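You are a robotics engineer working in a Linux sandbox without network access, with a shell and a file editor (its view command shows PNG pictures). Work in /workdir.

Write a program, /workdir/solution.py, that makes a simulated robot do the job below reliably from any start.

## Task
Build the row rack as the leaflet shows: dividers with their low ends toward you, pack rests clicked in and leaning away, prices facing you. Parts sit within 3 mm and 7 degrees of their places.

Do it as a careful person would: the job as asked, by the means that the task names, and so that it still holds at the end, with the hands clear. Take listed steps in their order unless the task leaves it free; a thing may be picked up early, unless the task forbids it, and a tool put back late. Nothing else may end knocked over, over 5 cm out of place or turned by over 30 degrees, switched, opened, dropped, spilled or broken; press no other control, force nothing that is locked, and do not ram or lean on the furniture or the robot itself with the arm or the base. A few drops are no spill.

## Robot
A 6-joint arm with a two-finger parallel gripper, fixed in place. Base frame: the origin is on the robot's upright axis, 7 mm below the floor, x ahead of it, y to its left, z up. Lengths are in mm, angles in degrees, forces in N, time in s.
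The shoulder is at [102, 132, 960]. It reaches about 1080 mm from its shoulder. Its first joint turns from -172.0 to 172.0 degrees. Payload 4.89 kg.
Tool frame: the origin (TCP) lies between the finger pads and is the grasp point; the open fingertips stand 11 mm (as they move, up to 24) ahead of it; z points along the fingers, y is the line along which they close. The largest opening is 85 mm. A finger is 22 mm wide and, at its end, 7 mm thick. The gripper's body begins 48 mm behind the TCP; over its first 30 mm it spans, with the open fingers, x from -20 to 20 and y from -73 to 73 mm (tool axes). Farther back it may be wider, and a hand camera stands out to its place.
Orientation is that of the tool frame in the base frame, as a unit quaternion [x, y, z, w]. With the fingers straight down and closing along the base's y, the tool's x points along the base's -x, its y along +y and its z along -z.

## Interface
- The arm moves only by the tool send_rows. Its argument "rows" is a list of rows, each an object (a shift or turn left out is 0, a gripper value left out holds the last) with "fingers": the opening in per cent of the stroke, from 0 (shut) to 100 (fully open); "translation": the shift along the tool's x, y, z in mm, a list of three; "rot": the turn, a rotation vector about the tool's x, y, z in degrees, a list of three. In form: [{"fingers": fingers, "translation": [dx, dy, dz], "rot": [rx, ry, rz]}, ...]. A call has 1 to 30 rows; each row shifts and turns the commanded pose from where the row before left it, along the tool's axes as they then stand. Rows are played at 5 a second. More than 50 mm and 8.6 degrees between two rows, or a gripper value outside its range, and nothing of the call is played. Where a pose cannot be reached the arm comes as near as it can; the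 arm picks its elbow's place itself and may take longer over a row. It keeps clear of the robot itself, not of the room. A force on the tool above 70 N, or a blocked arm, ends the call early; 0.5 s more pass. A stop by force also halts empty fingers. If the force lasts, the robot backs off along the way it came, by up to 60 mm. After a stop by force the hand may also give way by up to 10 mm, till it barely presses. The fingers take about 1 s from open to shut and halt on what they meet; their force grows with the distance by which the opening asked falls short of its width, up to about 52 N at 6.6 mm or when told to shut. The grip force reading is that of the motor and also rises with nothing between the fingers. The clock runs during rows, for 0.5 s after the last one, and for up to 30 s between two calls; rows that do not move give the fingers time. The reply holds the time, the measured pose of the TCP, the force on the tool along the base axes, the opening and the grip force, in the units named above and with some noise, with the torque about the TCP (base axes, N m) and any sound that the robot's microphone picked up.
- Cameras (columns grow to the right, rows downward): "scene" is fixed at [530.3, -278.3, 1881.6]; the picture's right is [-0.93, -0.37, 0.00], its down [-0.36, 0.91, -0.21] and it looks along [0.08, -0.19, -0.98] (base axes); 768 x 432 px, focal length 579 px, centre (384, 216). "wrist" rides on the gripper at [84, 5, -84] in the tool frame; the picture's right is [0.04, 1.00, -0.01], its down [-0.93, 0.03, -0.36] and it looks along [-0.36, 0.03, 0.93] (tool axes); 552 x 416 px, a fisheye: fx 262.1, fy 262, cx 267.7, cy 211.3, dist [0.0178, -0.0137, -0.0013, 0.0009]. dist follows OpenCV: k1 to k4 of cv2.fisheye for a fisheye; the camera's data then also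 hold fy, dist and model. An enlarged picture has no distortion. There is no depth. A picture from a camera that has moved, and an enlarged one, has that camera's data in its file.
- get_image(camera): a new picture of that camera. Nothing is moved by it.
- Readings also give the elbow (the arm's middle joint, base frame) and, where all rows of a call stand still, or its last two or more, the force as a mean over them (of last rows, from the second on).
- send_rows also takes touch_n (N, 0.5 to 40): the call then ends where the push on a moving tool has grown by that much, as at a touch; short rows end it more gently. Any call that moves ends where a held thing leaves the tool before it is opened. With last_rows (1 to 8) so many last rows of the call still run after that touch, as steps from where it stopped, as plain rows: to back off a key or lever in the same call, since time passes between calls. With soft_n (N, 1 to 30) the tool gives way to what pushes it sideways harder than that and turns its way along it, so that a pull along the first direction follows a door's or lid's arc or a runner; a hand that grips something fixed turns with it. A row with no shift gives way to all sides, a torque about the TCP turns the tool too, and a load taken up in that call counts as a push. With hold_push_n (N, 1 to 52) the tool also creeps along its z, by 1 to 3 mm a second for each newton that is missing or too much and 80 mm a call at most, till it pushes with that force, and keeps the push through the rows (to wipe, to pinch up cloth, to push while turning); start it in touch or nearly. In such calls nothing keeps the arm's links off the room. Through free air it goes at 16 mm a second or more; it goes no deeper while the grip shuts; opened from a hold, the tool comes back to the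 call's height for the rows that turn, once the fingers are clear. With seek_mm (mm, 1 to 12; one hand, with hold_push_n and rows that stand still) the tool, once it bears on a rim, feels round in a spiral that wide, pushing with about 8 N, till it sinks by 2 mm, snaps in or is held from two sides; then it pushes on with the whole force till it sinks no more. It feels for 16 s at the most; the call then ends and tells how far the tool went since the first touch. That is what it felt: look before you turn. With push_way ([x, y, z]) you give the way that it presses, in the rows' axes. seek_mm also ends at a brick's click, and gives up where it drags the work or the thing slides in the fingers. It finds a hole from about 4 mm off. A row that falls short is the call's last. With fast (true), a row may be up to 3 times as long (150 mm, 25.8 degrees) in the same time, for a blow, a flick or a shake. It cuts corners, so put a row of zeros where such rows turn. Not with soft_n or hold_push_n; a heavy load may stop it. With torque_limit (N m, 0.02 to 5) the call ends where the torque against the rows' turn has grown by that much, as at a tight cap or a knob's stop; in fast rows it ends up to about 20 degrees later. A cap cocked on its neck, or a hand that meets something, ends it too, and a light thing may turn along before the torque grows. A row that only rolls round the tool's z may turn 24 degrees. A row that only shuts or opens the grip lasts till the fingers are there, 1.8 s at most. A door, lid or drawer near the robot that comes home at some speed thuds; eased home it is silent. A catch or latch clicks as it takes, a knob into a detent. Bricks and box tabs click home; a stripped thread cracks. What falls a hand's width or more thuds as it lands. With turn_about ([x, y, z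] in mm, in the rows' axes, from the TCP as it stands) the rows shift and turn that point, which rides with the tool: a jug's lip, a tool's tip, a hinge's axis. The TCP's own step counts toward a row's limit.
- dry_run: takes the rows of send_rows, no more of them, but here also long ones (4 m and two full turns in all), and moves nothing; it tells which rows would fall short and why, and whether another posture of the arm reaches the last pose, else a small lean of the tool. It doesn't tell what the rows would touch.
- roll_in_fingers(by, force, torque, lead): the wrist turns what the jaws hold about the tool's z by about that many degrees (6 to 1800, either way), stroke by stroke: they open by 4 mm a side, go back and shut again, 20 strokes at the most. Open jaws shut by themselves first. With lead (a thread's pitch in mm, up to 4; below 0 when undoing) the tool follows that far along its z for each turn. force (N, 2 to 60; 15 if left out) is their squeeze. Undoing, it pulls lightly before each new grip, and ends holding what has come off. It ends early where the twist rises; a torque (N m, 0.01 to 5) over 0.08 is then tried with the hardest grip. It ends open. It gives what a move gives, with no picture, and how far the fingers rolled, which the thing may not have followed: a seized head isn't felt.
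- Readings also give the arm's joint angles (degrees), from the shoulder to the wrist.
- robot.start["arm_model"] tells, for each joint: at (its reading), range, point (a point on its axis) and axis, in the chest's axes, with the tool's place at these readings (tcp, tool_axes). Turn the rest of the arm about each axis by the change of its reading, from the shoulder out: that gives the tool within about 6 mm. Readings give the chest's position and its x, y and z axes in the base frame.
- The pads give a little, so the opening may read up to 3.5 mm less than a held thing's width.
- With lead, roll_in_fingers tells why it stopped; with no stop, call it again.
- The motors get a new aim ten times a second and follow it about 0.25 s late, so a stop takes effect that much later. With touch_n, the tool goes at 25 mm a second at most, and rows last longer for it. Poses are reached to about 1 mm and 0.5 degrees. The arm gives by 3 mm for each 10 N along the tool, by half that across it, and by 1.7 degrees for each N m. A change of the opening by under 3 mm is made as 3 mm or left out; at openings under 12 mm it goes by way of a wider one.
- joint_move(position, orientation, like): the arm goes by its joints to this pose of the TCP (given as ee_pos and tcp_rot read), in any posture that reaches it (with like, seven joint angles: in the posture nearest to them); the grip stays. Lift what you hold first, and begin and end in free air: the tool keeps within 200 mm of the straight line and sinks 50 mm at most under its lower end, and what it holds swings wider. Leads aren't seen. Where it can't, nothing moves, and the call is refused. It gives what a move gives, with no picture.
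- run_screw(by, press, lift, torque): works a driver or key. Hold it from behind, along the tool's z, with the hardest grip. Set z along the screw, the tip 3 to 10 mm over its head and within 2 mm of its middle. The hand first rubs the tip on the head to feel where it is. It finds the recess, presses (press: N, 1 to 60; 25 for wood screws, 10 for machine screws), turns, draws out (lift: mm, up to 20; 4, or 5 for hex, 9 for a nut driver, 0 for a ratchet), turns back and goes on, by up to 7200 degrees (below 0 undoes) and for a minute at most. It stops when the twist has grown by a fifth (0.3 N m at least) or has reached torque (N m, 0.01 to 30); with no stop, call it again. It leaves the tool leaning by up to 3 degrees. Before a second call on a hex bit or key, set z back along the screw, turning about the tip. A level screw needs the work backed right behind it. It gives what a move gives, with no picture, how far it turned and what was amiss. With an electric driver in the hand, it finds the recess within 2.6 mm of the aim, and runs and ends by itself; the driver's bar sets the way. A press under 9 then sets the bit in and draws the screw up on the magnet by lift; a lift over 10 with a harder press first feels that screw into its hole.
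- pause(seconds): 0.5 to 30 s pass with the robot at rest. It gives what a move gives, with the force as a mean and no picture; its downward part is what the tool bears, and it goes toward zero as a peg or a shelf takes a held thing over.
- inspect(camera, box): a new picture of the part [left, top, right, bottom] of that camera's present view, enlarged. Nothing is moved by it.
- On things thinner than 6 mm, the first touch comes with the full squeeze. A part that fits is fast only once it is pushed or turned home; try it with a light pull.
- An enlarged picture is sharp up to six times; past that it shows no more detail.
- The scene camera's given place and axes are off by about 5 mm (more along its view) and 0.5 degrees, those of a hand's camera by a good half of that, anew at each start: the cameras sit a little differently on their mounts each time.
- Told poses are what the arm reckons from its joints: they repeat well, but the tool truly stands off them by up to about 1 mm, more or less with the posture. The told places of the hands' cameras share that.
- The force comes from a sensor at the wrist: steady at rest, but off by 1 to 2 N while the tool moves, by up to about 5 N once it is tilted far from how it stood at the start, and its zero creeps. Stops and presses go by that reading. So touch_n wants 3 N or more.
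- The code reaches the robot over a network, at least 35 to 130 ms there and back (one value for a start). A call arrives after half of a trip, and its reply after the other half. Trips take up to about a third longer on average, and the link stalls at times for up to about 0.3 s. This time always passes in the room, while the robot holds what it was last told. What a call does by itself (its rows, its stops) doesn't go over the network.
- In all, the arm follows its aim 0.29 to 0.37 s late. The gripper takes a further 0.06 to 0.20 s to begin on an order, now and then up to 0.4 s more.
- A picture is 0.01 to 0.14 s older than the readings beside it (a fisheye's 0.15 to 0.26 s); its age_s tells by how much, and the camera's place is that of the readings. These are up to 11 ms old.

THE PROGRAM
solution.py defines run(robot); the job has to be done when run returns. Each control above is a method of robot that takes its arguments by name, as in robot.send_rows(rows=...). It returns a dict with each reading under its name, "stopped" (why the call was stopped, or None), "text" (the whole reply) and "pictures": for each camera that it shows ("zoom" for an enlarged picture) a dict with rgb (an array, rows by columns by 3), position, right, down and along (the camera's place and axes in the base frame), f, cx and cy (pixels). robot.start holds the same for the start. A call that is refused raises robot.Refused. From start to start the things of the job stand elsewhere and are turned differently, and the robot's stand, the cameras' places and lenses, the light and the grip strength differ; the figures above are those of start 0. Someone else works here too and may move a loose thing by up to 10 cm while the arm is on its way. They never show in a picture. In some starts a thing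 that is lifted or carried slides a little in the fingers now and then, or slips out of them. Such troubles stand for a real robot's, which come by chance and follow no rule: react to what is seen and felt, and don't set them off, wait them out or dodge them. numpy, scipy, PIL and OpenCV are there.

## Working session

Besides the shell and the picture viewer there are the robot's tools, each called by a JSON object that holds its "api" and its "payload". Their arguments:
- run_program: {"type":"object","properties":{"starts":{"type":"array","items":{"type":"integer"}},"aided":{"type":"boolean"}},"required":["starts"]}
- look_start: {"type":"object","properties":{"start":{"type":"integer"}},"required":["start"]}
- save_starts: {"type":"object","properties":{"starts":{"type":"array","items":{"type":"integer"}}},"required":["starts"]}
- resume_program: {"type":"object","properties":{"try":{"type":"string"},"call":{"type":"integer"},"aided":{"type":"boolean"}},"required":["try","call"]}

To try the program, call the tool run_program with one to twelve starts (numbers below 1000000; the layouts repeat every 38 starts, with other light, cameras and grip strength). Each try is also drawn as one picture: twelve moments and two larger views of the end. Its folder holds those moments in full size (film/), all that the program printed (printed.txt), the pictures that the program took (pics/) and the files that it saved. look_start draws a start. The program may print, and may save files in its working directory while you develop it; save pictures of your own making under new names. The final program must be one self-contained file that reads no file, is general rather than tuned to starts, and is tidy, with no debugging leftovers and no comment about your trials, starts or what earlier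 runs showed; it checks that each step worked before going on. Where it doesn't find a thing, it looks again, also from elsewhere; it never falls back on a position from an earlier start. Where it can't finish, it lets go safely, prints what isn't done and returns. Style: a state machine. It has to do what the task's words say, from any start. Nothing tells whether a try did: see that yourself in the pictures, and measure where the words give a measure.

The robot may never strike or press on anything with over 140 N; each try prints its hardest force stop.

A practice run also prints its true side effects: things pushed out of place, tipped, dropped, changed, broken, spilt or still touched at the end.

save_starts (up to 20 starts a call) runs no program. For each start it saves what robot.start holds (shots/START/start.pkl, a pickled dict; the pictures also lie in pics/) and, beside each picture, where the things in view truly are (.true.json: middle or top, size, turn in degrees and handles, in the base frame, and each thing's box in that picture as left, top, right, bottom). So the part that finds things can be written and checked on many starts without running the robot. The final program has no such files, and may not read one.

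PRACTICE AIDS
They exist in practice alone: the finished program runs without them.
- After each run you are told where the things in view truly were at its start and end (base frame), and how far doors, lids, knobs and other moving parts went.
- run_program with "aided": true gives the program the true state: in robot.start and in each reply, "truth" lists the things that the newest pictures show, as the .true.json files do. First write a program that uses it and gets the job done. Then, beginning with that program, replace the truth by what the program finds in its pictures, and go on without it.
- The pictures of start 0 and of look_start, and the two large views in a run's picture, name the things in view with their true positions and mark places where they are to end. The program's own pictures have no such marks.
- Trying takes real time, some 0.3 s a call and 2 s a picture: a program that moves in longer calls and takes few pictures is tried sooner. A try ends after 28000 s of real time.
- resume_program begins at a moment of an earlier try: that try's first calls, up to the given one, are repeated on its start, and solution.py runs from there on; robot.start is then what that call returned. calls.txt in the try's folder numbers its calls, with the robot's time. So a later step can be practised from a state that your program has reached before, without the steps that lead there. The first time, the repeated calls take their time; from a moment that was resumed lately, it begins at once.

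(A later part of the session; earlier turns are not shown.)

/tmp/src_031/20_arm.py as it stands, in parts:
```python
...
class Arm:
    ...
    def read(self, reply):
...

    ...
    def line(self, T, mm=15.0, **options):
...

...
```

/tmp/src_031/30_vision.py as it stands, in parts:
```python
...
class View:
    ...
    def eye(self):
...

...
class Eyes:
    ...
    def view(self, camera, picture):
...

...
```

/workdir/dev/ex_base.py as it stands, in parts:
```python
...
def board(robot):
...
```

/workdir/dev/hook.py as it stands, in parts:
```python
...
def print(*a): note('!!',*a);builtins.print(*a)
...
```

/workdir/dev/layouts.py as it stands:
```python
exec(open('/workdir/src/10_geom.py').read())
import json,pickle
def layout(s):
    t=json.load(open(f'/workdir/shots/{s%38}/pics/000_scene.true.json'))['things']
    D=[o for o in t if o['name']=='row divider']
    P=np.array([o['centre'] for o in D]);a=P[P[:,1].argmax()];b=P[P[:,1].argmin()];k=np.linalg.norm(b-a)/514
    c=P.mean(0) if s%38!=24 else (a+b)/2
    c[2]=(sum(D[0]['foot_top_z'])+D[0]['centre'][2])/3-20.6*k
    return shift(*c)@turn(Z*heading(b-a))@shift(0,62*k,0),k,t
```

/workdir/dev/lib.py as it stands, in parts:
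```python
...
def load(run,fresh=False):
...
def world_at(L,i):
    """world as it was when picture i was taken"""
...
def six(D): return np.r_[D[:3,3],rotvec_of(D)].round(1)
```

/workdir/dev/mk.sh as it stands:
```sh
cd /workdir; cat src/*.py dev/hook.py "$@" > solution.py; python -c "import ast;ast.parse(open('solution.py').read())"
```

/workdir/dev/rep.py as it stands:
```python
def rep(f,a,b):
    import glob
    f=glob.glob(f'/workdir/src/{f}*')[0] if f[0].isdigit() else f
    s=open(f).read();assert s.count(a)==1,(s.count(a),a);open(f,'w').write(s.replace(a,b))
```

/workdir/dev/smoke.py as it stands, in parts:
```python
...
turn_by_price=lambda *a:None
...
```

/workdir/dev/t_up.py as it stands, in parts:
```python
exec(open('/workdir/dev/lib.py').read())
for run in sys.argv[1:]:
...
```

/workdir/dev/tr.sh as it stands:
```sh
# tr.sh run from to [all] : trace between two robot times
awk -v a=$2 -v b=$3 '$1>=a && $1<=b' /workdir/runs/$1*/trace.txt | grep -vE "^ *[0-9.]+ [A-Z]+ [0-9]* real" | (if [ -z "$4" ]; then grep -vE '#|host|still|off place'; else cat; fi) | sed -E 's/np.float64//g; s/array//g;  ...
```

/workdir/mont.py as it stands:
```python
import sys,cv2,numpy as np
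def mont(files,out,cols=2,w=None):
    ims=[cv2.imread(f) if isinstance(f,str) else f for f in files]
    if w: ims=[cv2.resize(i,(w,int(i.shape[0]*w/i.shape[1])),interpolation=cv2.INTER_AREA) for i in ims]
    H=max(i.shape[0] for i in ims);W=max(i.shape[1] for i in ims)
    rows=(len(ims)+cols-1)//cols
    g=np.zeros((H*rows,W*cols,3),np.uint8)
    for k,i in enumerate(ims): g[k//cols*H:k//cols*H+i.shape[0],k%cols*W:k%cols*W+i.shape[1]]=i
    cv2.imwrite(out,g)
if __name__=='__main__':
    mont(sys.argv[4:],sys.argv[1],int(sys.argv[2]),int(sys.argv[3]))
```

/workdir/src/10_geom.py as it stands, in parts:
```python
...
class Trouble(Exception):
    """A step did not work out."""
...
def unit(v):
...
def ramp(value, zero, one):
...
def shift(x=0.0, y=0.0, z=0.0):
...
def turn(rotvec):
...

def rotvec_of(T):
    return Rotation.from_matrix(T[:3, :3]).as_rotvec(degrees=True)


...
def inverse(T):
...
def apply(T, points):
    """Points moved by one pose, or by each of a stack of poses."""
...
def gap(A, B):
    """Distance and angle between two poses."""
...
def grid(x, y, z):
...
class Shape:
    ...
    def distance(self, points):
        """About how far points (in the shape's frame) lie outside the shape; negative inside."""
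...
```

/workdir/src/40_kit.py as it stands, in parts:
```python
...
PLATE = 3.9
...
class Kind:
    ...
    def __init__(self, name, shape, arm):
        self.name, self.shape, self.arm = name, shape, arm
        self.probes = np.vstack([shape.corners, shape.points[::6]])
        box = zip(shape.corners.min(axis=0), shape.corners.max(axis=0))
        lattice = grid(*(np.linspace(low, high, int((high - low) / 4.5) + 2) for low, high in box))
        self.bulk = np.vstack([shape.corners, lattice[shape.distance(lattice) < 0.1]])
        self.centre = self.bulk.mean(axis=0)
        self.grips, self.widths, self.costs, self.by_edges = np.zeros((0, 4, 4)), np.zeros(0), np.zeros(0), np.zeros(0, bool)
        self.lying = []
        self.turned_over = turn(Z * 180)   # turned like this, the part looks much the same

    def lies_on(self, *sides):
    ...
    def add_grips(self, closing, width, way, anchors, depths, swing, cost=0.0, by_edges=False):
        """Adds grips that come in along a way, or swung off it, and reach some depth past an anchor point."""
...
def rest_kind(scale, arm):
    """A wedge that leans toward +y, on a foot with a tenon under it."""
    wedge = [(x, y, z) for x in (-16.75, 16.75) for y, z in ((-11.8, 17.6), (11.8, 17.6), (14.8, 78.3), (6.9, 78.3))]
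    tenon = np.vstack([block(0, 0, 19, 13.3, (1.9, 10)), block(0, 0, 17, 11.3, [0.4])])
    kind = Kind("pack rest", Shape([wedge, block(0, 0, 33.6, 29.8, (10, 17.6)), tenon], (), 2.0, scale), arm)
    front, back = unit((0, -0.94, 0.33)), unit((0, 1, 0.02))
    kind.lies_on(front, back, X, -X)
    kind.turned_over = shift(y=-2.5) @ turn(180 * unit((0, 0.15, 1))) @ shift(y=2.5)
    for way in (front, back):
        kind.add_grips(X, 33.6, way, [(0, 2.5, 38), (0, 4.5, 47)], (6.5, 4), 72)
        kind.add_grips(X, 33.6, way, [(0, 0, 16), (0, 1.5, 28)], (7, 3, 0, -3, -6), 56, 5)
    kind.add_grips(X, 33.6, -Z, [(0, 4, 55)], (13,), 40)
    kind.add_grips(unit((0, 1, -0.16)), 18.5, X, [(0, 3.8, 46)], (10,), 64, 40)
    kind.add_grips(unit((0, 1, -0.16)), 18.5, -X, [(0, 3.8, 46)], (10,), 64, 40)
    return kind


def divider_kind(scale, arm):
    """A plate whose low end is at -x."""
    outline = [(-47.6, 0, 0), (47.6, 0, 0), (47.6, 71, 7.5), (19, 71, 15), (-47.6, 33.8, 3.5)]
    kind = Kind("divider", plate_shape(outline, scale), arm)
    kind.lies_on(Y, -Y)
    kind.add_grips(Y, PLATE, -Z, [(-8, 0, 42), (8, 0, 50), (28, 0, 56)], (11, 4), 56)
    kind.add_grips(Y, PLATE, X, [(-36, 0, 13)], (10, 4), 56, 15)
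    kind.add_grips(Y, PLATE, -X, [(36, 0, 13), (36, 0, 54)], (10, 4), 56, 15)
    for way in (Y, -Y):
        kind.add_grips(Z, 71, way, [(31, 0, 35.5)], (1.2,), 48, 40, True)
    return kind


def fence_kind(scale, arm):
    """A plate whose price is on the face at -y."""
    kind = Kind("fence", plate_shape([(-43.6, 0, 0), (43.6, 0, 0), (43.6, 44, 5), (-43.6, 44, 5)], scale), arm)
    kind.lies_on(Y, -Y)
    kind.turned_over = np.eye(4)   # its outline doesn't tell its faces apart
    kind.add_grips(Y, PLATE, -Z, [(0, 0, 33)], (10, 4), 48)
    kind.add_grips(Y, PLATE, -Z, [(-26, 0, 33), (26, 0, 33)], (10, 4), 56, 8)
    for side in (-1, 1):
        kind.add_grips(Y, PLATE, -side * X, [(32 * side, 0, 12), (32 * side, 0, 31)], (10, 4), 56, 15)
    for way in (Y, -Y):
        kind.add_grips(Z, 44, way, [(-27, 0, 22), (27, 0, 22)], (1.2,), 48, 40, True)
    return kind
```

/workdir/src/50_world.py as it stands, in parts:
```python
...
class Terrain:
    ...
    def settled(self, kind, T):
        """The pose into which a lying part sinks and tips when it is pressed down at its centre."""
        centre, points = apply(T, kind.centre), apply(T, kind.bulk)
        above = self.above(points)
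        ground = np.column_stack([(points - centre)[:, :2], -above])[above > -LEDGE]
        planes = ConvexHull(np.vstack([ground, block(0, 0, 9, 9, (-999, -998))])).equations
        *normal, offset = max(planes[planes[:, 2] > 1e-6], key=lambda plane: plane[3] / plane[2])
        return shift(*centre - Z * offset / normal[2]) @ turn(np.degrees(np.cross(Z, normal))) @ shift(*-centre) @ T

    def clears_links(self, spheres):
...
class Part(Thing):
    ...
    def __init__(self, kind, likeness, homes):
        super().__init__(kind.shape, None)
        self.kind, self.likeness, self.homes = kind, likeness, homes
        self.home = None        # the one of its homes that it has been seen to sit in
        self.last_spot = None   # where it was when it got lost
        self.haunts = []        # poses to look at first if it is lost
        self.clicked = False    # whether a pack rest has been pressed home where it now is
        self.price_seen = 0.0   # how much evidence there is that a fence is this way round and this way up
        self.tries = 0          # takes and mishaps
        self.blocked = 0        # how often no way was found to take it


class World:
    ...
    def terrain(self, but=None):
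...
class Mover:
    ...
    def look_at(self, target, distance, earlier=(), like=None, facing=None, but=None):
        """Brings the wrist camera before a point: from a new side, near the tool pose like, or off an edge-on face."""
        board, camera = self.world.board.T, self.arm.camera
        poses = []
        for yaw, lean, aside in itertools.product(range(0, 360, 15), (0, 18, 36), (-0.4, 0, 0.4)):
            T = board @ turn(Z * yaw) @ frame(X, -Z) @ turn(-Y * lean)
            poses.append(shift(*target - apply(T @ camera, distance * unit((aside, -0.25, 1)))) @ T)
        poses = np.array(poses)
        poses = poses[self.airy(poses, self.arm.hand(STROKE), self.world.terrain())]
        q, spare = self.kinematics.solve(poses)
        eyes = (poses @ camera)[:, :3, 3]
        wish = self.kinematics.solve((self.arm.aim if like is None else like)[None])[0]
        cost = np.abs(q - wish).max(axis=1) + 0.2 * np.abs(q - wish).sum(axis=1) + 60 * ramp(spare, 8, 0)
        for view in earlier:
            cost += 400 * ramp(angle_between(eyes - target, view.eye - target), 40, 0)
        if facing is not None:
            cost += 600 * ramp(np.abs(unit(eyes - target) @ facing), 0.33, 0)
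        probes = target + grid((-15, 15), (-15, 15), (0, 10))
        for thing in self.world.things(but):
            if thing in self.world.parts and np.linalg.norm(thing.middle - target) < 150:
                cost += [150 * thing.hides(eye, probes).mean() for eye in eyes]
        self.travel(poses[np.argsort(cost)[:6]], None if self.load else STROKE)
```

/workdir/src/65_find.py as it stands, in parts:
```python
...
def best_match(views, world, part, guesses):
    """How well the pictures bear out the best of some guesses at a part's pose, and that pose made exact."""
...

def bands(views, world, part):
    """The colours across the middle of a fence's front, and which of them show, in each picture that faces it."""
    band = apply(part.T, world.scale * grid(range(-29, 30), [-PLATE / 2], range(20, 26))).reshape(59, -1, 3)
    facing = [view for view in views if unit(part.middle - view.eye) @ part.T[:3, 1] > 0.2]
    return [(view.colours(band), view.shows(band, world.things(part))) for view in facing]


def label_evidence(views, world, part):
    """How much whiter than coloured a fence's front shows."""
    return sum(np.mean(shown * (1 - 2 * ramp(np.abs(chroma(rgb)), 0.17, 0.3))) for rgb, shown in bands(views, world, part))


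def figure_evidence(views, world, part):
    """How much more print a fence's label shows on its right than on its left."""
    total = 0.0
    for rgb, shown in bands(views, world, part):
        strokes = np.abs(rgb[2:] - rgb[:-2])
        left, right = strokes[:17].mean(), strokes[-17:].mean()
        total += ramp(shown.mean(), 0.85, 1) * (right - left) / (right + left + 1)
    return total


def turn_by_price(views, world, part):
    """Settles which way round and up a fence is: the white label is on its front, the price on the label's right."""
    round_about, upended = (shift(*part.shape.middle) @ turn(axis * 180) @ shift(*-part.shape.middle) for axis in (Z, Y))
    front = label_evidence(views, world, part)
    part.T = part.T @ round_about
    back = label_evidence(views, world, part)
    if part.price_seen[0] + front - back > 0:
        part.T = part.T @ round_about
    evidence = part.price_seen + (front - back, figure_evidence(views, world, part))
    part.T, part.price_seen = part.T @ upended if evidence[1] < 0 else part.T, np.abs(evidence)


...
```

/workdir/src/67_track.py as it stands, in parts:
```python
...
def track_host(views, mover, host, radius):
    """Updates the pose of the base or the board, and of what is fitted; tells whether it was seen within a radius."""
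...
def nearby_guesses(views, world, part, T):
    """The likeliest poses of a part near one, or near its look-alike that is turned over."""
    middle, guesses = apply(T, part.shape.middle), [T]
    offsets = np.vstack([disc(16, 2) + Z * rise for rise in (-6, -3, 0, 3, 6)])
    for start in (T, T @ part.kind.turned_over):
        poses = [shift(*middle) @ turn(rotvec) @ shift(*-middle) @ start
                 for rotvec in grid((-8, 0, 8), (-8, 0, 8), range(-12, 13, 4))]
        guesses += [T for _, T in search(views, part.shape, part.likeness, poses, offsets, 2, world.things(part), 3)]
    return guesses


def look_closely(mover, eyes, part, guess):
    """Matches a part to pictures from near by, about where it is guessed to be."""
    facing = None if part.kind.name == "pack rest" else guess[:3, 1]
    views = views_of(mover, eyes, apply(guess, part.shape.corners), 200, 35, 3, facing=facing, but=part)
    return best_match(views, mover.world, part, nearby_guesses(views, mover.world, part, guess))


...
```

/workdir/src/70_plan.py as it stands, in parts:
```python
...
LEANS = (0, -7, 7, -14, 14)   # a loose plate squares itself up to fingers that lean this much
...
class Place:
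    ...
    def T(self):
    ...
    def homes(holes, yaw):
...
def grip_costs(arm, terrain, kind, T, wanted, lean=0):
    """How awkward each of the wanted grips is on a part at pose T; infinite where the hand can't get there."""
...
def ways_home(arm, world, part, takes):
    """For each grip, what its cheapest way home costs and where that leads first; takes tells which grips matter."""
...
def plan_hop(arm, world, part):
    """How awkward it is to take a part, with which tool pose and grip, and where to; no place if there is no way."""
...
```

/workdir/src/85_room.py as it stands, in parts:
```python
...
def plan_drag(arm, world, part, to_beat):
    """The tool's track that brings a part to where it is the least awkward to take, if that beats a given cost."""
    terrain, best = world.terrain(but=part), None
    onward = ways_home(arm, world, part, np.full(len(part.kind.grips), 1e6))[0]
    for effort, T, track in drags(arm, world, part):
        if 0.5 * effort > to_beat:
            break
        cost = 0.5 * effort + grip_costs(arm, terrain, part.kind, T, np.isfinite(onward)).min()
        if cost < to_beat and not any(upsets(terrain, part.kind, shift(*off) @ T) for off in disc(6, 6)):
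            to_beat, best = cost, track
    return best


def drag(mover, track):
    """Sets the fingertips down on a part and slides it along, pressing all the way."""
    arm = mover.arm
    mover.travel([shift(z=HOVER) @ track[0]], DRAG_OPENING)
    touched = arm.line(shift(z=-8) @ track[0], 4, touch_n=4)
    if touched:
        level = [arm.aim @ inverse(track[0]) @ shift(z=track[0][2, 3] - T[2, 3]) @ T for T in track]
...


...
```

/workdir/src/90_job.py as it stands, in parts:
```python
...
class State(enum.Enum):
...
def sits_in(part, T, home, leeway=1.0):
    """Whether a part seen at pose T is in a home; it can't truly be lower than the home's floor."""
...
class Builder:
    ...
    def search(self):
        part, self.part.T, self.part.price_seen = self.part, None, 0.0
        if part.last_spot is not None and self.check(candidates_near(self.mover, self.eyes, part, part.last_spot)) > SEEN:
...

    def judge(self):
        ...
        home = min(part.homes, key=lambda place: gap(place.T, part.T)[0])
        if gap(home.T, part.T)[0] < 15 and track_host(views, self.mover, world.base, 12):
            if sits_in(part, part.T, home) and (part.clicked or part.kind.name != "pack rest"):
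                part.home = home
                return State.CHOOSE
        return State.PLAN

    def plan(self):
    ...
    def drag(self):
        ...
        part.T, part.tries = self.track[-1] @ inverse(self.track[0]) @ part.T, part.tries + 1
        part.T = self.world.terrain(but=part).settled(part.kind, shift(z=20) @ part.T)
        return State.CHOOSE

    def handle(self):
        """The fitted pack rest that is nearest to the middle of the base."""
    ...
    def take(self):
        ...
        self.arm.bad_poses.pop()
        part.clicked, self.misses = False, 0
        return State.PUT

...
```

```bash
cd /workdir && python - <<'E'
exec(open('dev/rep.py').read())
rep('65','''    front = label_evidence(views, world, part)
    part.T = part.T @ round_about
    back = label_evidence(views, world, part)
    if part.price_seen[0] + front - back > 0:
        part.T = part.T @ round_about
    evidence = part.price_seen + (front - back, figure_evidence(views, world, part))
    part.T, part.price_seen = part.T @ upended if evidence[1] < 0 else part.T, np.abs(evidence)
''','''    front, back = (label_evidence(bands(views, world, part, T)) for T in (part.T, part.T @ round_about))
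    if front - back + 0.5 * part.price_seen < 0:
        part.T = part.T @ round_about
    upright = figure_evidence(bands(views, world, part, part.T))
    if upright < -0.5:
        part.T = part.T @ upended
    part.price_seen |= abs(upright) > 0.5
''')
rep('65','''def bands(views, world, part):
    """The colours across the middle of a fence's front, and which of them show, in each picture that faces it."""
    band = apply(part.T, world.scale * grid(range(-29, 30), [-PLATE / 2], range(20, 26))).reshape(59, -1, 3)
    facing = [view for view in views if unit(part.middle - view.eye) @ part.T[:3, 1] > 0.2]
''','''def bands(views, world, part, T):
    """The colours across the front of a fence at pose T, and which of them show, in each picture that faces it."""
    band = apply(T, world.scale * grid(range(-29, 30), [-PLATE / 2], range(20, 26))).reshape(59, -1, 3)
    facing = [view for view in views if unit(part.middle - view.eye) @ T[:3, 1] > 0.2]
''')
rep('65','''def label_evidence(views, world, part):''','def label_evidence(fronts):')
rep('65',''' for rgb, shown in bands(views, world, part))''',' for rgb, shown in fronts)')
rep('65','''def figure_evidence(views, world, part):''','def figure_evidence(fronts):')
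rep('65','''    for rgb, shown in bands(views, world, part):''','    for rgb, shown in fronts:')
rep('50','''        self.home = None        # the one of its homes that it has been seen to sit in
        self.last_spot = None   # where it was when it got lost
        self.haunts = []        # poses to look at first if it is lost
        self.clicked = False    # whether a pack rest has been pressed home where it now is
        self.price_seen = 0.0   # how much evidence there is that a fence is this way round and this way up
        self.tries = 0          # takes and mishaps
        self.blocked = 0        # how often no way was found to take it
''','''        self.home = None          # the one of its homes that it has been seen to sit in
        self.last_spot = None     # where it was when it got lost
        self.haunts = []          # poses to look at first if it is lost
        self.drag_aims = []       # poses that it was to be dragged to since it was last lifted
        self.clicked = False      # whether a pack rest has been pressed home where it now is
        self.price_seen = False   # whether a fence's price has shown which way round and up it is
        self.tries = 0            # takes, drags and mishaps
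        self.blocked = 0          # how often no way was found to take it
''')
rep('50','''            cost += 600 * ramp(np.abs(unit(eyes - target) @ facing), 0.33, 0)
''','''            before = unit(eyes - target) @ facing
            cost += 600 * ramp(np.abs(before) if earlier else before, 0.33, 0)
''')
rep('50','''from a new side, near the tool pose like, or off an edge-on face."""''','''from a new side, near the tool pose like, or before a plate's face."""''')
rep('67','else guess[:3, 1]','else -guess[:3, 1]')
rep('90','self.part, None, 0.0','self.part, None, False')
rep('90','''        if gap(home.T, part.T)[0] < 15 and track_host(views, self.mover, world.base, 12):
            if sits_in(part, part.T, home) and (part.clicked or part.kind.name != "pack rest"):
                part.home = home
                return State.CHOOSE
        return State.PLAN
''','''        if gap(home.T, part.T)[0] < 15 and track_host(views, self.mover, world.base, 12) and sits_in(part, part.T, home):
            if part.kind.name == "fence" and not part.price_seen:
                raise Trouble("the price on the fence is not to be seen")
            if part.kind.name != "pack rest" or part.clicked:
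                part.home = home
        return State.CHOOSE if part.home else State.PLAN
''')
# drags
rep('85','''    touched = arm.line(shift(z=-8) @ track[0], 4, touch_n=4)''','''    touched = arm.line(shift(z=-20) @ track[0], 4, touch_n=4)''')
rep('85','''        cost = 0.5 * effort + grip_costs(arm, terrain, part.kind, T, np.isfinite(onward)).min()
        if cost < to_beat and not''','''        in_vain = [np.linalg.norm(apply(T - aim, part.shape.corners), axis=1).mean() for aim in part.drag_aims]
        cost = 0.5 * effort + 12 * ramp(np.array(in_vain), 30, 10).sum()
        cost += grip_costs(arm, terrain, part.kind, T, np.isfinite(onward) & (cost < to_beat)).min()
        if cost < to_beat and not''')
rep('90','''        part.T = self.world.terrain(but=part).settled(part.kind, shift(z=20) @ part.T)
        return State.CHOOSE
''','''        part.T = self.world.terrain(but=part).settled(part.kind, shift(z=20) @ part.T)
        part.drag_aims.append(part.T)
        return State.CHOOSE
''')
rep('90','''        part.clicked, self.misses = False, 0
''','''        part.clicked, part.drag_aims, self.misses = False, [], 0
''')
E
sh dev/tr.sh 037_start76020 1388 1700 a | grep -vE 'match 0\.[0-4]' | cut -c1-115 | head -60
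```

```text
1388.3 match 0.96 [210, 211, 212] [ 33. -279.6 -24.8 -87.2 23.2 -23.5] 
1388.3 off place [-0.2 -0. -0.2 0. -0.2 0. ]
1388.3 plan 5 grip 376 w 73 cost 80 tilt 32 -> stop [-266. -71. 34.] tilt 58 0.8s
1393.0 still True 213 0.96
1396.4 #825 14 {'touch_n': 6} [ 0.3 -0.2 -3.7] F [ 2. -1.1 7. ] o 85.0 st 14: the force on the tool c 
1397.7 #826 3 [ 0.3 -0.1 -1.5] F [ 1.7 -1.6 -0.8] o 85.0 
1399.0 #827 3 [1.2 0.3 0.7] F [ 1.9 -1.9 -0.9] o 85.0 
1400.5 #828 1 [ 1.2 -0. 1. ] F [ 1.8 -1.5 -0.1] o 73.7 
1402.3 #829 4 {'touch_n': 15} [ 1. -0.2 18.1] F [ 1.7 -1.3 -1.3] o 73.7 
1402.3 took [-0.4 0. 1.4 0. 0.2 0. ]
1411.0 host True [214] [0.6 0.08 0.21] [0.5 0.4 0. 0. 0. 0.3]
1412.5 #834 3 [ 0.1 0.8 34.8] F [ 2. -2.2 -1.9] o 73.7 
1414.2 #835 5 {'touch_n': 8} [ 0. 0.8 16.8] F [ 1.5 -2.5 -1.8] o 73.7 
1415.7 #836 12 {'touch_n': 6} [ 0.1 0.8 14. ] F [ 1.6 -2.5 -1.2] o 73.7 st 5: the force on the tool ch 
1416.6 #837 1 {'touch_n': 8} [-0.1 -1.9 16.4] F [ 1.6 -2.4 -2.1] o 73.7 
1418.0 #838 12 {'touch_n': 6} [ 0.2 -1.8 14.3] F [ 1.2 -2.6 -0.8] o 73.7 st 4: the force on the tool ch 
1418.9 #839 1 {'touch_n': 8} [-0.2 1.6 16.1] F [ 1.1 -2.2 -1.6] o 73.7 
1420.3 #840 12 {'touch_n': 6} [-0. 1.5 14.3] F [ 1.6 -2.6 -0.2] o 73.7 st 4: the force on the tool ch 
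1421.2 #841 1 {'touch_n': 8} [ 0.5 -0. 15.9] F [ 1.2 -2. -1.3] o 73.7 
1422.7 #842 12 {'touch_n': 6} [ 0.8 -0.3 14.2] F [ 1.3 -2.8 -0.5] o 73.7 st 4: the force on the tool ch 
1423.6 #843 1 {'touch_n': 8} [-0.6 0.2 16.1] F [ 0.9 -2.5 -2.2] o 73.7 
1425.0 #844 12 {'touch_n': 6} [-1.1 -0.2 14.2] F [ 1.5 -2.3 -0.7] o 73.7 st 4: the force on the tool ch 
1425.8 #845 1 {'touch_n': 8} [-0.3 0.3 16.6] F [ 1.5 -2.3 -1.9] o 73.7 
1427.2 #846 12 {'touch_n': 6} [-0.2 0.3 14.3] F [ 1.3 -2.5 -1.2] o 73.7 st 4: the force on the tool ch 
1433.2 #847 5 {'hold_push_n': 9, 'seek_mm': 3} [2.5 0.2 0.4] F [ 0.8 -2. 4.9] o 73.7 st 5: it sank and bears again,
1433.2 lower True [ 0.3 -2.8 -0.3 -0.3 -0. 0.2]
1434.5 #848 3 [2.7 0.6 2.3] F [ 2.3 -1.3 -1.8] o 73.7 
1435.8 #849 1 [ 3.3 -0.1 2.3] F [ 1.7 -2.2 -1.4] o 85.0 
1437.7 #850 6 [ 3.4 -0. 42.5] F [ 1.6 -2.5 -1.5] o 85.0 
1473.7 match 0.65 [218, 221, 224] [-265.6 -117.6 1.4 -0.4 -0.6 -92.2] 
1473.7 match 0.65 [218, 221, 224] [-265.6 -117.1 1.2 -0.2 -0.3 -92.2] 
1473.7 match 0.57 [218, 221, 224] [-146.2 171.2 -35.1 -17.4 -83.9 154.1] 
1511.9 match 0.62 [227, 228, 229] [-265.6 -118.2 1. -0.1 -0.6 -91.6] 
1546.3 plan 0 grip 15 w 4 cost 0 tilt 1 -> home [-157. 3. -10.] tilt 0 1.5s
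1553.8 still True 239 0.79
1557.1 #926 12 {'touch_n': 6} [-0.3 0.1 -0.2] F [0.2 0.2 0.3] o 16.4 
1558.6 #927 1 [-0.3 0.1 -0.2] F [0.2 0.3 0.3] o 3.9 
1560.4 #928 4 {'touch_n': 15} [-0.2 -0. 17.4] F [-0.5 0.2 -0.2] o 3.9 
1560.4 took [-0.1 0. -0.2 0. -0. 0. ]
1568.8 host True [240] [0.97 0.53 0.66] [ 0.3 0.7 0. -0. 0. 0.1]
1570.3 #933 3 [-0.1 -1.1 32.1] F [-0.3 0.4 0.3] o 3.9 
1572.2 #934 5 {'touch_n': 8} [-0.6 -0.5 15.5] F [-0.2 1.2 3.2] o 3.9 
1573.4 #935 11 {'touch_n': 6} [-0.6 0.1 15.5] F [ 0.9 -0.3 1.6] o 3.9 st 3: the force on the tool ch 
1573.4 lower False [ 0.2 0.6 15.5 -0. -0. -0.1]
1575.3 #936 6 [-0.1 -1. 55.3] F [-0.4 0.4 0.1] o 3.9 
1575.3 !! PUT: the divider did not go in
1579.2 load 0.46 241 in tool [ 6.2 0. 7. -0. 6.1 0. ]
1579.2 load 0.86 242 in tool [ 3.7 0.1 6.5 -0. 6.1 0. ]
1584.5 host True [243] [0.98 0.98 0.53] [-0. 0.3 0. -0. 0. 0. ]
1586.1 #944 3 [-0.2 1. 32.2] F [-0.2 0.7 0.4] o 3.9 
1587.8 #945 5 {'touch_n': 8} [-0.4 0.8 14.3] F [0.3 0.3 0.7] o 3.9 
1589.7 #946 11 {'touch_n': 6} [-0.1 0.5 6.8] F [0.2 0.3 1.4] o 3.9 st 7: the force on the tool ch 
1607.0 #947 5 {'hold_push_n': 9, 'seek_mm': 3} [-0.8 -7.6 3.9] F [-0.6 1.3 7.4] o 3.9 
1607.0 lower True [-6.4 1.1 4.1 -0.4 -1. 1.5]
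1608.3 #948 3 [-1.3 -9.5 4.9] F [ 2.6 -7.5 3.4] o 3.9 
1609.6 #949 3 [-1.2 -9.2 4.9] F [-1. -3.6 1.5] o 3.9 
1610.9 #950 3 [-1. -9.3 5. ] F [ 0.7 -2.4 1.2] o 3.9 
1612.2 #951 3 [-1. -9.1 4.9] F [-0.4 -1.8 1.6] o 3.9 
1613.3 #952 1 [-2. -9.3 4.6] F [-0.2 -0.2 0.3] o 16.0 
1615.4 #953 7 [-1.2 -9.6 44.1] F [ 0.5 -0.1 0.3] o 16.0 
```

```bash
cd /workdir && sh dev/tr.sh 037_start76020 1437 1547 a | grep 'match' | grep -E '\[(215|227|230|233|236)' ; python dev/v.py 037_start76020 "214,215,216,217,227,228,229,241" 4
```

```text
1449.7 match 0.43 [215, 216, 217] [-269.3 -80.9 26.8 70.2 -65. 46.4] 
1511.9 match 0.62 [227, 228, 229] [-265.6 -118.2 1. -0.1 -0.6 -91.6] 
1524.9 match 0.29 [230, 231, 232] [-155.7 163.8 -35.4 -2.6 72.4 -161.2] 
1536.7 match 0.46 [233, 234, 235] [-113.8 -59. -0.9 3.9 -125.5 -126.7] 
1546.3 match 0.29 [236, 237, 238] [-128. -5.5 8.4 95.6 23.2 30.1] 
```

View /tmp/m.png

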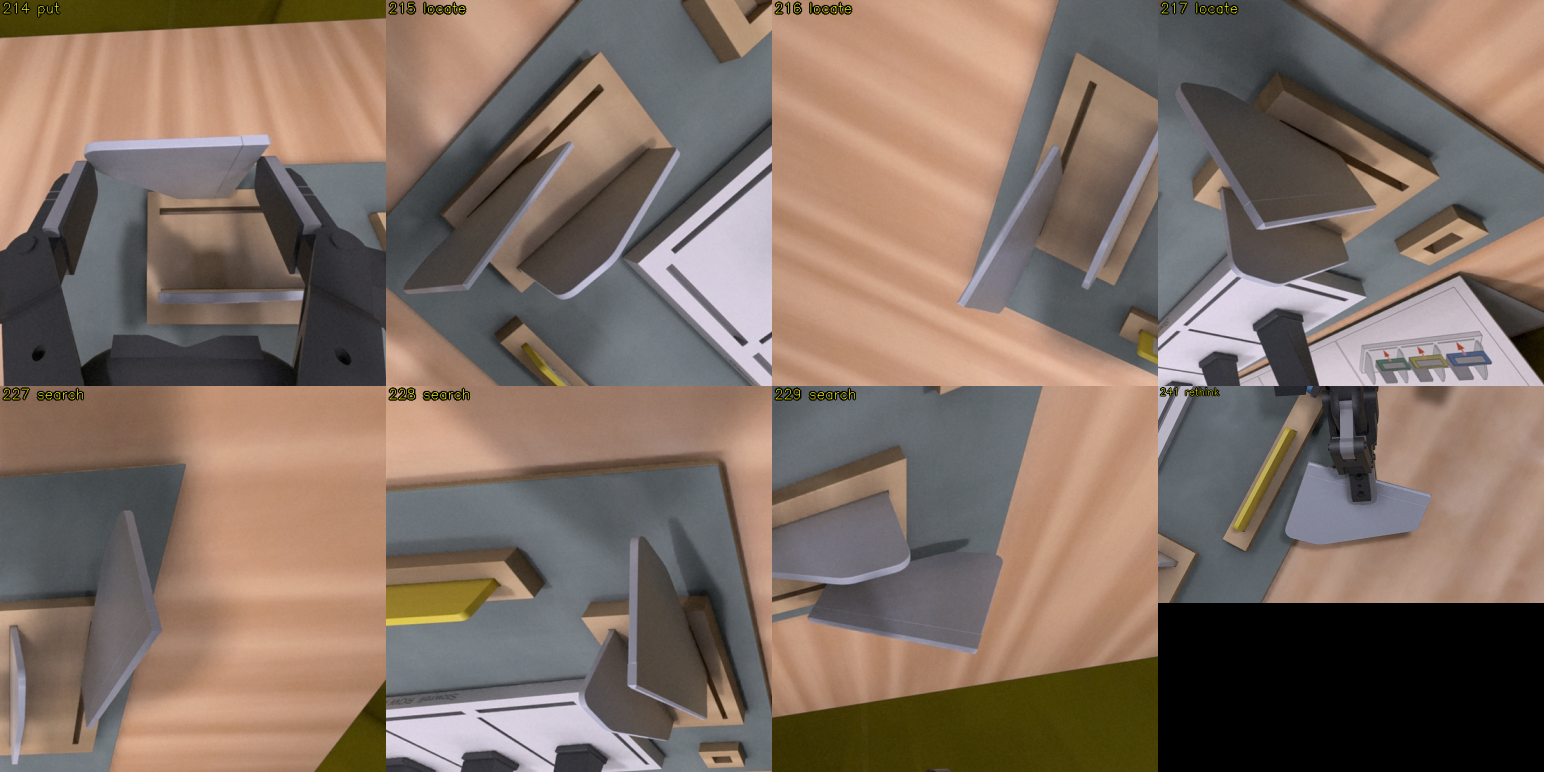

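```bash
cd /workdir && python - <<'E'
exec(open('dev/rep.py').read())
rep('40','''        self.turned_over = turn(Z * 180)   # turned like this, the part looks much the same
''','''        self.look_alikes = [np.eye(4)]   # turned like this, the part looks much the same
''')
rep('40','''    kind.turned_over = shift(y=-2.5) @ turn(180 * unit((0, 0.15, 1))) @ shift(y=2.5)
''','''    kind.look_alikes.append(half_turn((0, 0.15, 1), (0, -2.5, 0)))
''')
rep('40','''    kind.turned_over = np.eye(4)   # its outline doesn't tell its faces apart
''','')
rep('40','''    kind.add_grips(Y, PLATE, -Z, [(-8, 0, 42)''','''    kind.look_alikes += [turn(Z * 180), half_turn((1, 0, 0.26), (-47.6, 0, 15.8))]
    kind.add_grips(Y, PLATE, -Z, [(-8, 0, 42)''')
rep('40','''    kind.add_grips(unit((0, 1, -0.16)), 18.5, X, [(0, 3.8, 46)], (10,), 64, 40)
    kind.add_grips(unit((0, 1, -0.16)), 18.5, -X, [(0, 3.8, 46)], (10,), 64, 40)
''','''    for way in (X, -X):
        kind.add_grips(unit((0, 1, -0.16)), 20, way, [(0, 3.8, 46)], (10,), 64, 40)
''')
rep('10','''def rotvec_of(T):''','''def turn_about(rotvec, point):
    return shift(*point) @ turn(rotvec) @ inverse(shift(*point))


def half_turn(axis, point):
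    return turn_about(180 * unit(axis), point)


def rotvec_of(T):''')
rep('67','''or near its look-alike that is turned over."""''','''or near its look-alikes."""''')
rep('67','''    for start in (T, T @ part.kind.turned_over):
        poses = [shift(*middle) @ turn(rotvec) @ shift(*-middle) @ start
                 for rotvec in grid((-8, 0, 8), (-8, 0, 8), range(-12, 13, 4))]
''','''    for start in T @ part.kind.look_alikes:
        poses = [turn_about(rotvec, middle) @ start for rotvec in grid((-8, 0, 8), (-8, 0, 8), range(-12, 13, 4))]
''')
rep('65','''(shift(*part.shape.middle) @ turn(axis * 180) @ shift(*-part.shape.middle) for axis in (Z, Y))''','''half_turn(Z, part.shape.middle), half_turn(Y, part.shape.middle)''')
rep('50','''        return shift(*centre - Z * offset / normal[2]) @ turn(np.degrees(np.cross(Z, normal))) @ shift(*-centre) @ T
''','''        return shift(z=-offset / normal[2]) @ turn_about(np.degrees(np.cross(Z, normal)), centre) @ T
''')
E
cat > /tmp/t1.py <<'E'
exec(open('/workdir/dev/lib.py').read())
L=load('037_start76020');arm=L['arm']
w,p=world_at(L,239);vs=[L['view'](j) for j in (227,228,229)];m=best_match(vs,w,p,nearby_guesses(vs,w,p,p.T));print(m.score,six(inverse(w.board.T)@m.T));p.T=m.T;print(plan_hop(arm,w,p)[::2])
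for i in (265,377):
    w,_=world_at(L,i);p=w.parts[L['log'][i-1]['part']];k=p.kind;t=w.terrain(p)
    takes=np.array([grip_costs(arm,t,k,p.T,(k.widths<8)|(l==0),l) for l in LEANS]);print(k.name,np.isfinite(takes).sum(1),takes.min(),p.T[:3,1])
    on,tg=ways_home(arm,w,p,takes.min(0));print(np.isfinite(on).sum(),[q.homes.index(q.home) if q.home else None for q in w.parts])
    print('clutter near',np.sum(p.shape.distance(apply(inverse(p.T),w.clutter))<60))
E
python /tmp/t1.py
```

```text
0.9523004198088869 [-264.8 -100.7   54.4  108.7 -112.6   28.1]
(np.float64(7.930224261332407), np.int64(312))
divider [0 1 0 1 0] 7.723350391548415 [-0.64 -0.77  0.  ]
256 [2, 1, 0, None, None, None, None, None, None, None]
clutter near 0
fence [196 190 192 178 187] 0.019446772519135132 [-0.72  0.69 -0.  ]
0 [2, 1, 0, None, 2, 3, 0, 0, None, None]
clutter near 0
```

```bash
cd /workdir && python - <<'E'
exec(open('dev/rep.py').read())
rep('40','''    kind.add_grips(Y, PLATE, X, [(-36, 0, 13)], (10, 4), 56, 15)
''','''    kind.add_grips(Y, PLATE, Z, [(0, 0, 12), (28, 0, 12)], (9,), 48, 15)
    kind.add_grips(Y, PLATE, X, [(-36, 0, 13)], (10, 4), 56, 15)
''')
E
python /tmp/t1.py; sh dev/mk.sh;  timeout 560 python dev/smoke.py 030_start38027:187; timeout 400 python dev/smoke.py 037_start76009:74;  grep -E 'drag|!!' /tmp/smoke/trace.txt | cut -c1-140 | head; rm -rf runs/036* ; rm -rf runs/0[0-2]*/pics runs/03[0-3]*/pics; du -sh runs
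```

```text
0.9523004198088869 [-264.8 -100.7   54.4  108.7 -112.6   28.1]
(np.float64(7.930224261332407), np.int64(364))
divider [15 16 14 25 13] 0.3211028138187047 [-0.64 -0.77  0.  ]
256 [2, 1, 0, None, None, None, None, None, None, None]
clutter near 0
fence [196 190 192 178 187] 0.019446772519135132 [-0.72  0.69 -0.  ]
0 [2, 1, 0, None, 2, 3, 0, 0, None, None]
clutter near 0
JUDGE: the price on the fence is not to be seen
JUDGE: the price on the fence is not to be seen
JUDGE: the price on the fence is not to be seen
JUDGE: the price on the fence is not to be seen
JUDGE: the price on the fence is not to be seen
JUDGE: the price on the fence is not to be seen
JUDGE: the price on the fence is not to be seen
JUDGE: the price on the fence is not to be seen
JUDGE: the price on the fence is not to be seen
JUDGE: the price on the fence is not to be seen
JUDGE: the price on the fence is not to be seen
JUDGE: the price on the fence is not to be seen
JUDGE: the price on the fence is not to be seen
JUDGE: the price on the fence is not to be seen
JUDGE: the price on the fence is not to be seen
JUDGE: the price on the fence is not to be seen
JUDGE: the price on the fence is not to be seen
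JUDGE: the price on the fence is not to be seen
JUDGE: the price on the fence is not to be seen
JUDGE: the price on the fence is not to be seen
JUDGE: the price on the fence is not to be seen
JUDGE: the price on the fence is not to be seen
JUDGE: the price on the fence is not to be seen
JUDGE: the price on the fence is not to be seen
JUDGE: the price on the fence is not to be seen
JUDGE: the price on the fence is not to be seen
JUDGE: the price on the fence is not to be seen
JUDGE: the price on the fence is not to be seen
JUDGE: the price on the fence is not to be seen
JUDGE: the price on the fence is not to be seen
JUDGE: the price on the fence is not to be seen
JUDGE: the price on the fence is not to be seen
JUDGE: the price on the fence is not to be seen
JUDGE: the price on the fence is not to be seen
JUDGE: the price on the fence is not to be seen
JUDGE: the price on the fence is not to be seen
JUDGE: the price on the fence is not to be seen
JUDGE: the price on the fence is not to be seen
JUDGE: the price on the fence is not to be seen
JUDGE: the price on the fence is not to be seen
JUDGE: the price on the fence is not to be seen
JUDGE: the price on the fence is not to be seen
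JUDGE: the price on the fence is not to be seen
JUDGE: the price on the fence is not to be seen
JUDGE: the price on the fence is not to be seen
JUDGE: the price on the fence is not to be seen
JUDGE: the price on the fence is not to be seen
JUDGE: the price on the fence is not to be seen
JUDGE: the price on the fence is not to be seen
JUDGE: the price on the fence is not to be seen
JUDGE: the price on the fence is not to be seen
JUDGE: the price on the fence is not to be seen
JUDGE: the price on the fence is not to be seen
JUDGE: the price on the fence is not to be seen
JUDGE: the price on the fence is not to be seen
JUDGE: the price on the fence is not to be seen
JUDGE: the price on the fence is not to be seen
JUDGE: the price on the fence is not to be seen
JUDGE: the price on the fence is not to be seen
JUDGE: the price on the fence is not to be seen
JUDGE: the price on the fence is not to be seen
JUDGE: the price on the fence is not to be seen
JUDGE: the price on the fence is not to be seen
JUDGE: the price on the fence is not to be seen
JUDGE: the price on the fence is not to be seen
JUDGE: the price on the fence is not to be seen
JUDGE: the price on the fence is not to be seen
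JUDGE: the price on the fence is not to be seen
JUDGE: the price on the fence is not to be seen
JUDGE: the price on the fence is not to be seen
JUDGE: the price on the fence is not to be seen
JUDGE: the price on the fence is not to be seen
JUDGE: the price on the fence is not to be seen
JUDGE: the price on the fence is not to be seen
JUDGE: the price on the fence is not to be seen
JUDGE: the price on the fence is not to be seen
JUDGE: the price on the fence is not to be seen
JUDGE: the price on the fence is not to be seen
JUDGE: the price on the fence is not to be seen
JUDGE: the price on the fence is not to be seen
JUDGE: the price on the fence is not to be seen
JUDGE: the price on the fence is not to be seen
JUDGE: the price on the fence is not to be seen
JUDGE: the price on the fence is not to be seen
JUDGE: the price on the fence is not to be seen
Not fitted: fence, fence, fence
JUDGE: the price on the fence is not to be seen
JUDGE: the price on the fence is not to be seen
JUDGE: the price on the fence is not to be seen
JUDGE: the price on the fence is not to be seen
JUDGE: the price on the fence is not to be seen
JUDGE: the price on the fence is not to be seen
JUDGE: the price on the fence is not to be seen
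JUDGE: the price on the fence is not to be seen
JUDGE: the price on the fence is not to be seen
JUDGE: the price on the fence is not to be seen
JUDGE: the price on the fence is not to be seen
JUDGE: the price on the fence is not to be seen
JUDGE: the price on the fence is not to be seen
JUDGE: the price on the fence is not to be seen
JUDGE: the price on the fence is not to be seen
JUDGE: the price on the fence is not to be seen
JUDGE: the price on the fence is not to be seen
JUDGE: the price on the fence is not to be seen
JUDGE: the price on the fence is not to be seen
JUDGE: the price on the fence is not to be seen
JUDGE: the price on the fence is not to be seen
JUDGE: the price on the fence is not to be seen
JUDGE: the price on the fence is not to be seen
JUDGE: the price on the fence is not to be seen
JUDGE: the price on the fence is not to be seen
JUDGE: the price on the fence is not to be seen
JUDGE: the price on the fence is not to be seen
JUDGE: the price on the fence is not to be seen
JUDGE: the price on the fence is not to be seen
JUDGE: the price on the fence is not to be seen
JUDGE: the price on the fence is not to be seen
JUDGE: the price on the fence is not to be seen
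JUDGE: the price on the fence is not to be seen
JUDGE: the price on the fence is not to be seen
JUDGE: the price on the fence is not to be seen
JUDGE: the price on the fence is not to be seen
JUDGE: the price on the fence is not to be seen
JUDGE: the price on the fence is not to be seen
JUDGE: the price on the fence is not to be seen
JUDGE: the price on the fence is not to be seen
JUDGE: the price on the fence is not to be seen
JUDGE: the price on the fence is not to be seen
JUDGE: the price on the fence is not to be seen
JUDGE: the price on the fence is not to be seen
JUDGE: the price on the fence is not to be seen
JUDGE: the price on the fence is not to be seen
JUDGE: the price on the fence is not to be seen
JUDGE: the price on the fence is not to be seen
JUDGE: the price on the fence is not to be seen
JUDGE: the price on the fence is not to be seen
JUDGE: the price on the fence is not to be seen
JUDGE: the price on the fence is not to be seen
JUDGE: the price on the fence is not to be seen
JUDGE: the price on the fence is not to be seen
JUDGE: the price on the fence is not to be seen
JUDGE: the price on the fence is not to be seen
JUDGE: the price on the fence is not to be seen
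JUDGE: the price on the fence is not to be seen
JUDGE: the price on the fence is not to be seen
JUDGE: the price on the fence is not to be seen
JUDGE: the price on the fence is not to be seen
JUDGE: the price on the fence is not to be seen
JUDGE: the price on the fence is not to be seen
JUDGE: the price on the fence is not to be seen
JUDGE: the price on the fence is not to be seen
JUDGE: the price on the fence is not to be seen
JUDGE: the price on the fence is not to be seen
JUDGE: the price on the fence is not to be seen
JUDGE: the price on the fence is not to be seen
JUDGE: the price on the fence is not to be seen
JUDGE: the price on the fence is not to be seen
JUDGE: the price on the fence is not to be seen
JUDGE: the price on the fence is not to be seen
JUDGE: the price on the fence is not to be seen
JUDGE: the price on the fence is not to be seen
JUDGE: the price on the fence is not to be seen
JUDGE: the price on the fence is not to be seen
JUDGE: the price on the fence is not to be seen
JUDGE: the price on the fence is not to be seen
JUDGE: the price on the fence is not to be seen
JUDGE: the price on the fence is not to be seen
JUDGE: the price on the fence is not to be seen
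JUDGE: the price on the fence is not to be seen
JUDGE: the price on the fence is not to be seen
JUDGE: the price on the fence is not to be seen
JUDGE: the price on the fence is not to be seen
JUDGE: the price on the fence is not to be seen
Not fitted: fence, fence, fence
   0.0   drag (7, array([-204.4,   96.4,   39.1]), array([-200.5,   91.1,   39.6]), np.float64(-24.0)) 57.6s
 284.3 !! JUDGE: the price on the fence is not to be seen
 284.3 !! JUDGE: the price on the fence is not to be seen
 284.3 !! JUDGE: the price on the fence is not to be seen
 284.3 !! JUDGE: the price on the fence is not to be seen
 284.3 !! JUDGE: the price on the fence is not to be seen
 284.3 !! JUDGE: the price on the fence is not to be seen
 284.3 !! JUDGE: the price on the fence is not to be seen
 284.3 !! JUDGE: the price on the fence is not to be seen
 284.3 !! JUDGE: the price on the fence is not to be seen
7.0G	runs
```

```bash
cd /workdir && python - <<'E'
exec(open('dev/rep.py').read())
rep('85','''            to_beat, best = cost, track
''','''            to_beat, best = cost - 3, track
''')
rep('85','''        if 0.5 * effort > to_beat:
''','''        if 0.5 * effort + 5 > to_beat:
''')
E
sed -i 's/^turn_by_price=.*/turn_by_price=lambda v,w,p:setattr(p,"price_seen",True)/' dev/smoke.py
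cat > /tmp/t1.py <<'E'
exec(open('/workdir/dev/lib.py').read())
L=load('037_start76020')
for i in (336,341,346):
    w,_=world_at(L,i+3);p=w.parts[L['log'][i]['part']];vs=[L['view'](j) for j in range(i,i+3)];T0=p.T
    for ax in (None,X,Y,Z):
        p.T=T0 if ax is None else T0@half_turn(ax,p.shape.middle);p.price_seen=ax is X;turn_by_price(vs,w,p);print(six(inverse(w.board.T)@p.T)[3:].round(),p.price_seen,end=' ')
    print()
E
python /tmp/t1.py; sh dev/mk.sh; timeout 400 python dev/smoke.py 037_start76009:74 | uniq -c;  grep -E 'drag|!!' /tmp/smoke/trace.txt | cut -c1-140 | head -5
```

```text
[  0.   1. 180.] True [  0.   1. 180.] True [  0.   1. 180.] True [  0.   1. 180.] True 
[  0. -90.   1.] True [  0. -90.   1.] True [  0. -90.   1.] True [  0. -90.   1.] True 
[ 1. -0.  5.] True [ 1. -0.  5.] True [ 1. -0.  5.] True [ 1. -0.  5.] True 
      1 The rack is built.
   0.0   drag (7, array([-204.4,   96.4,   39.1]), array([-200.5,   91.1,   39.6]), np.float64(-24.0)) 56.5s
 329.2 !! The rack is built.
```

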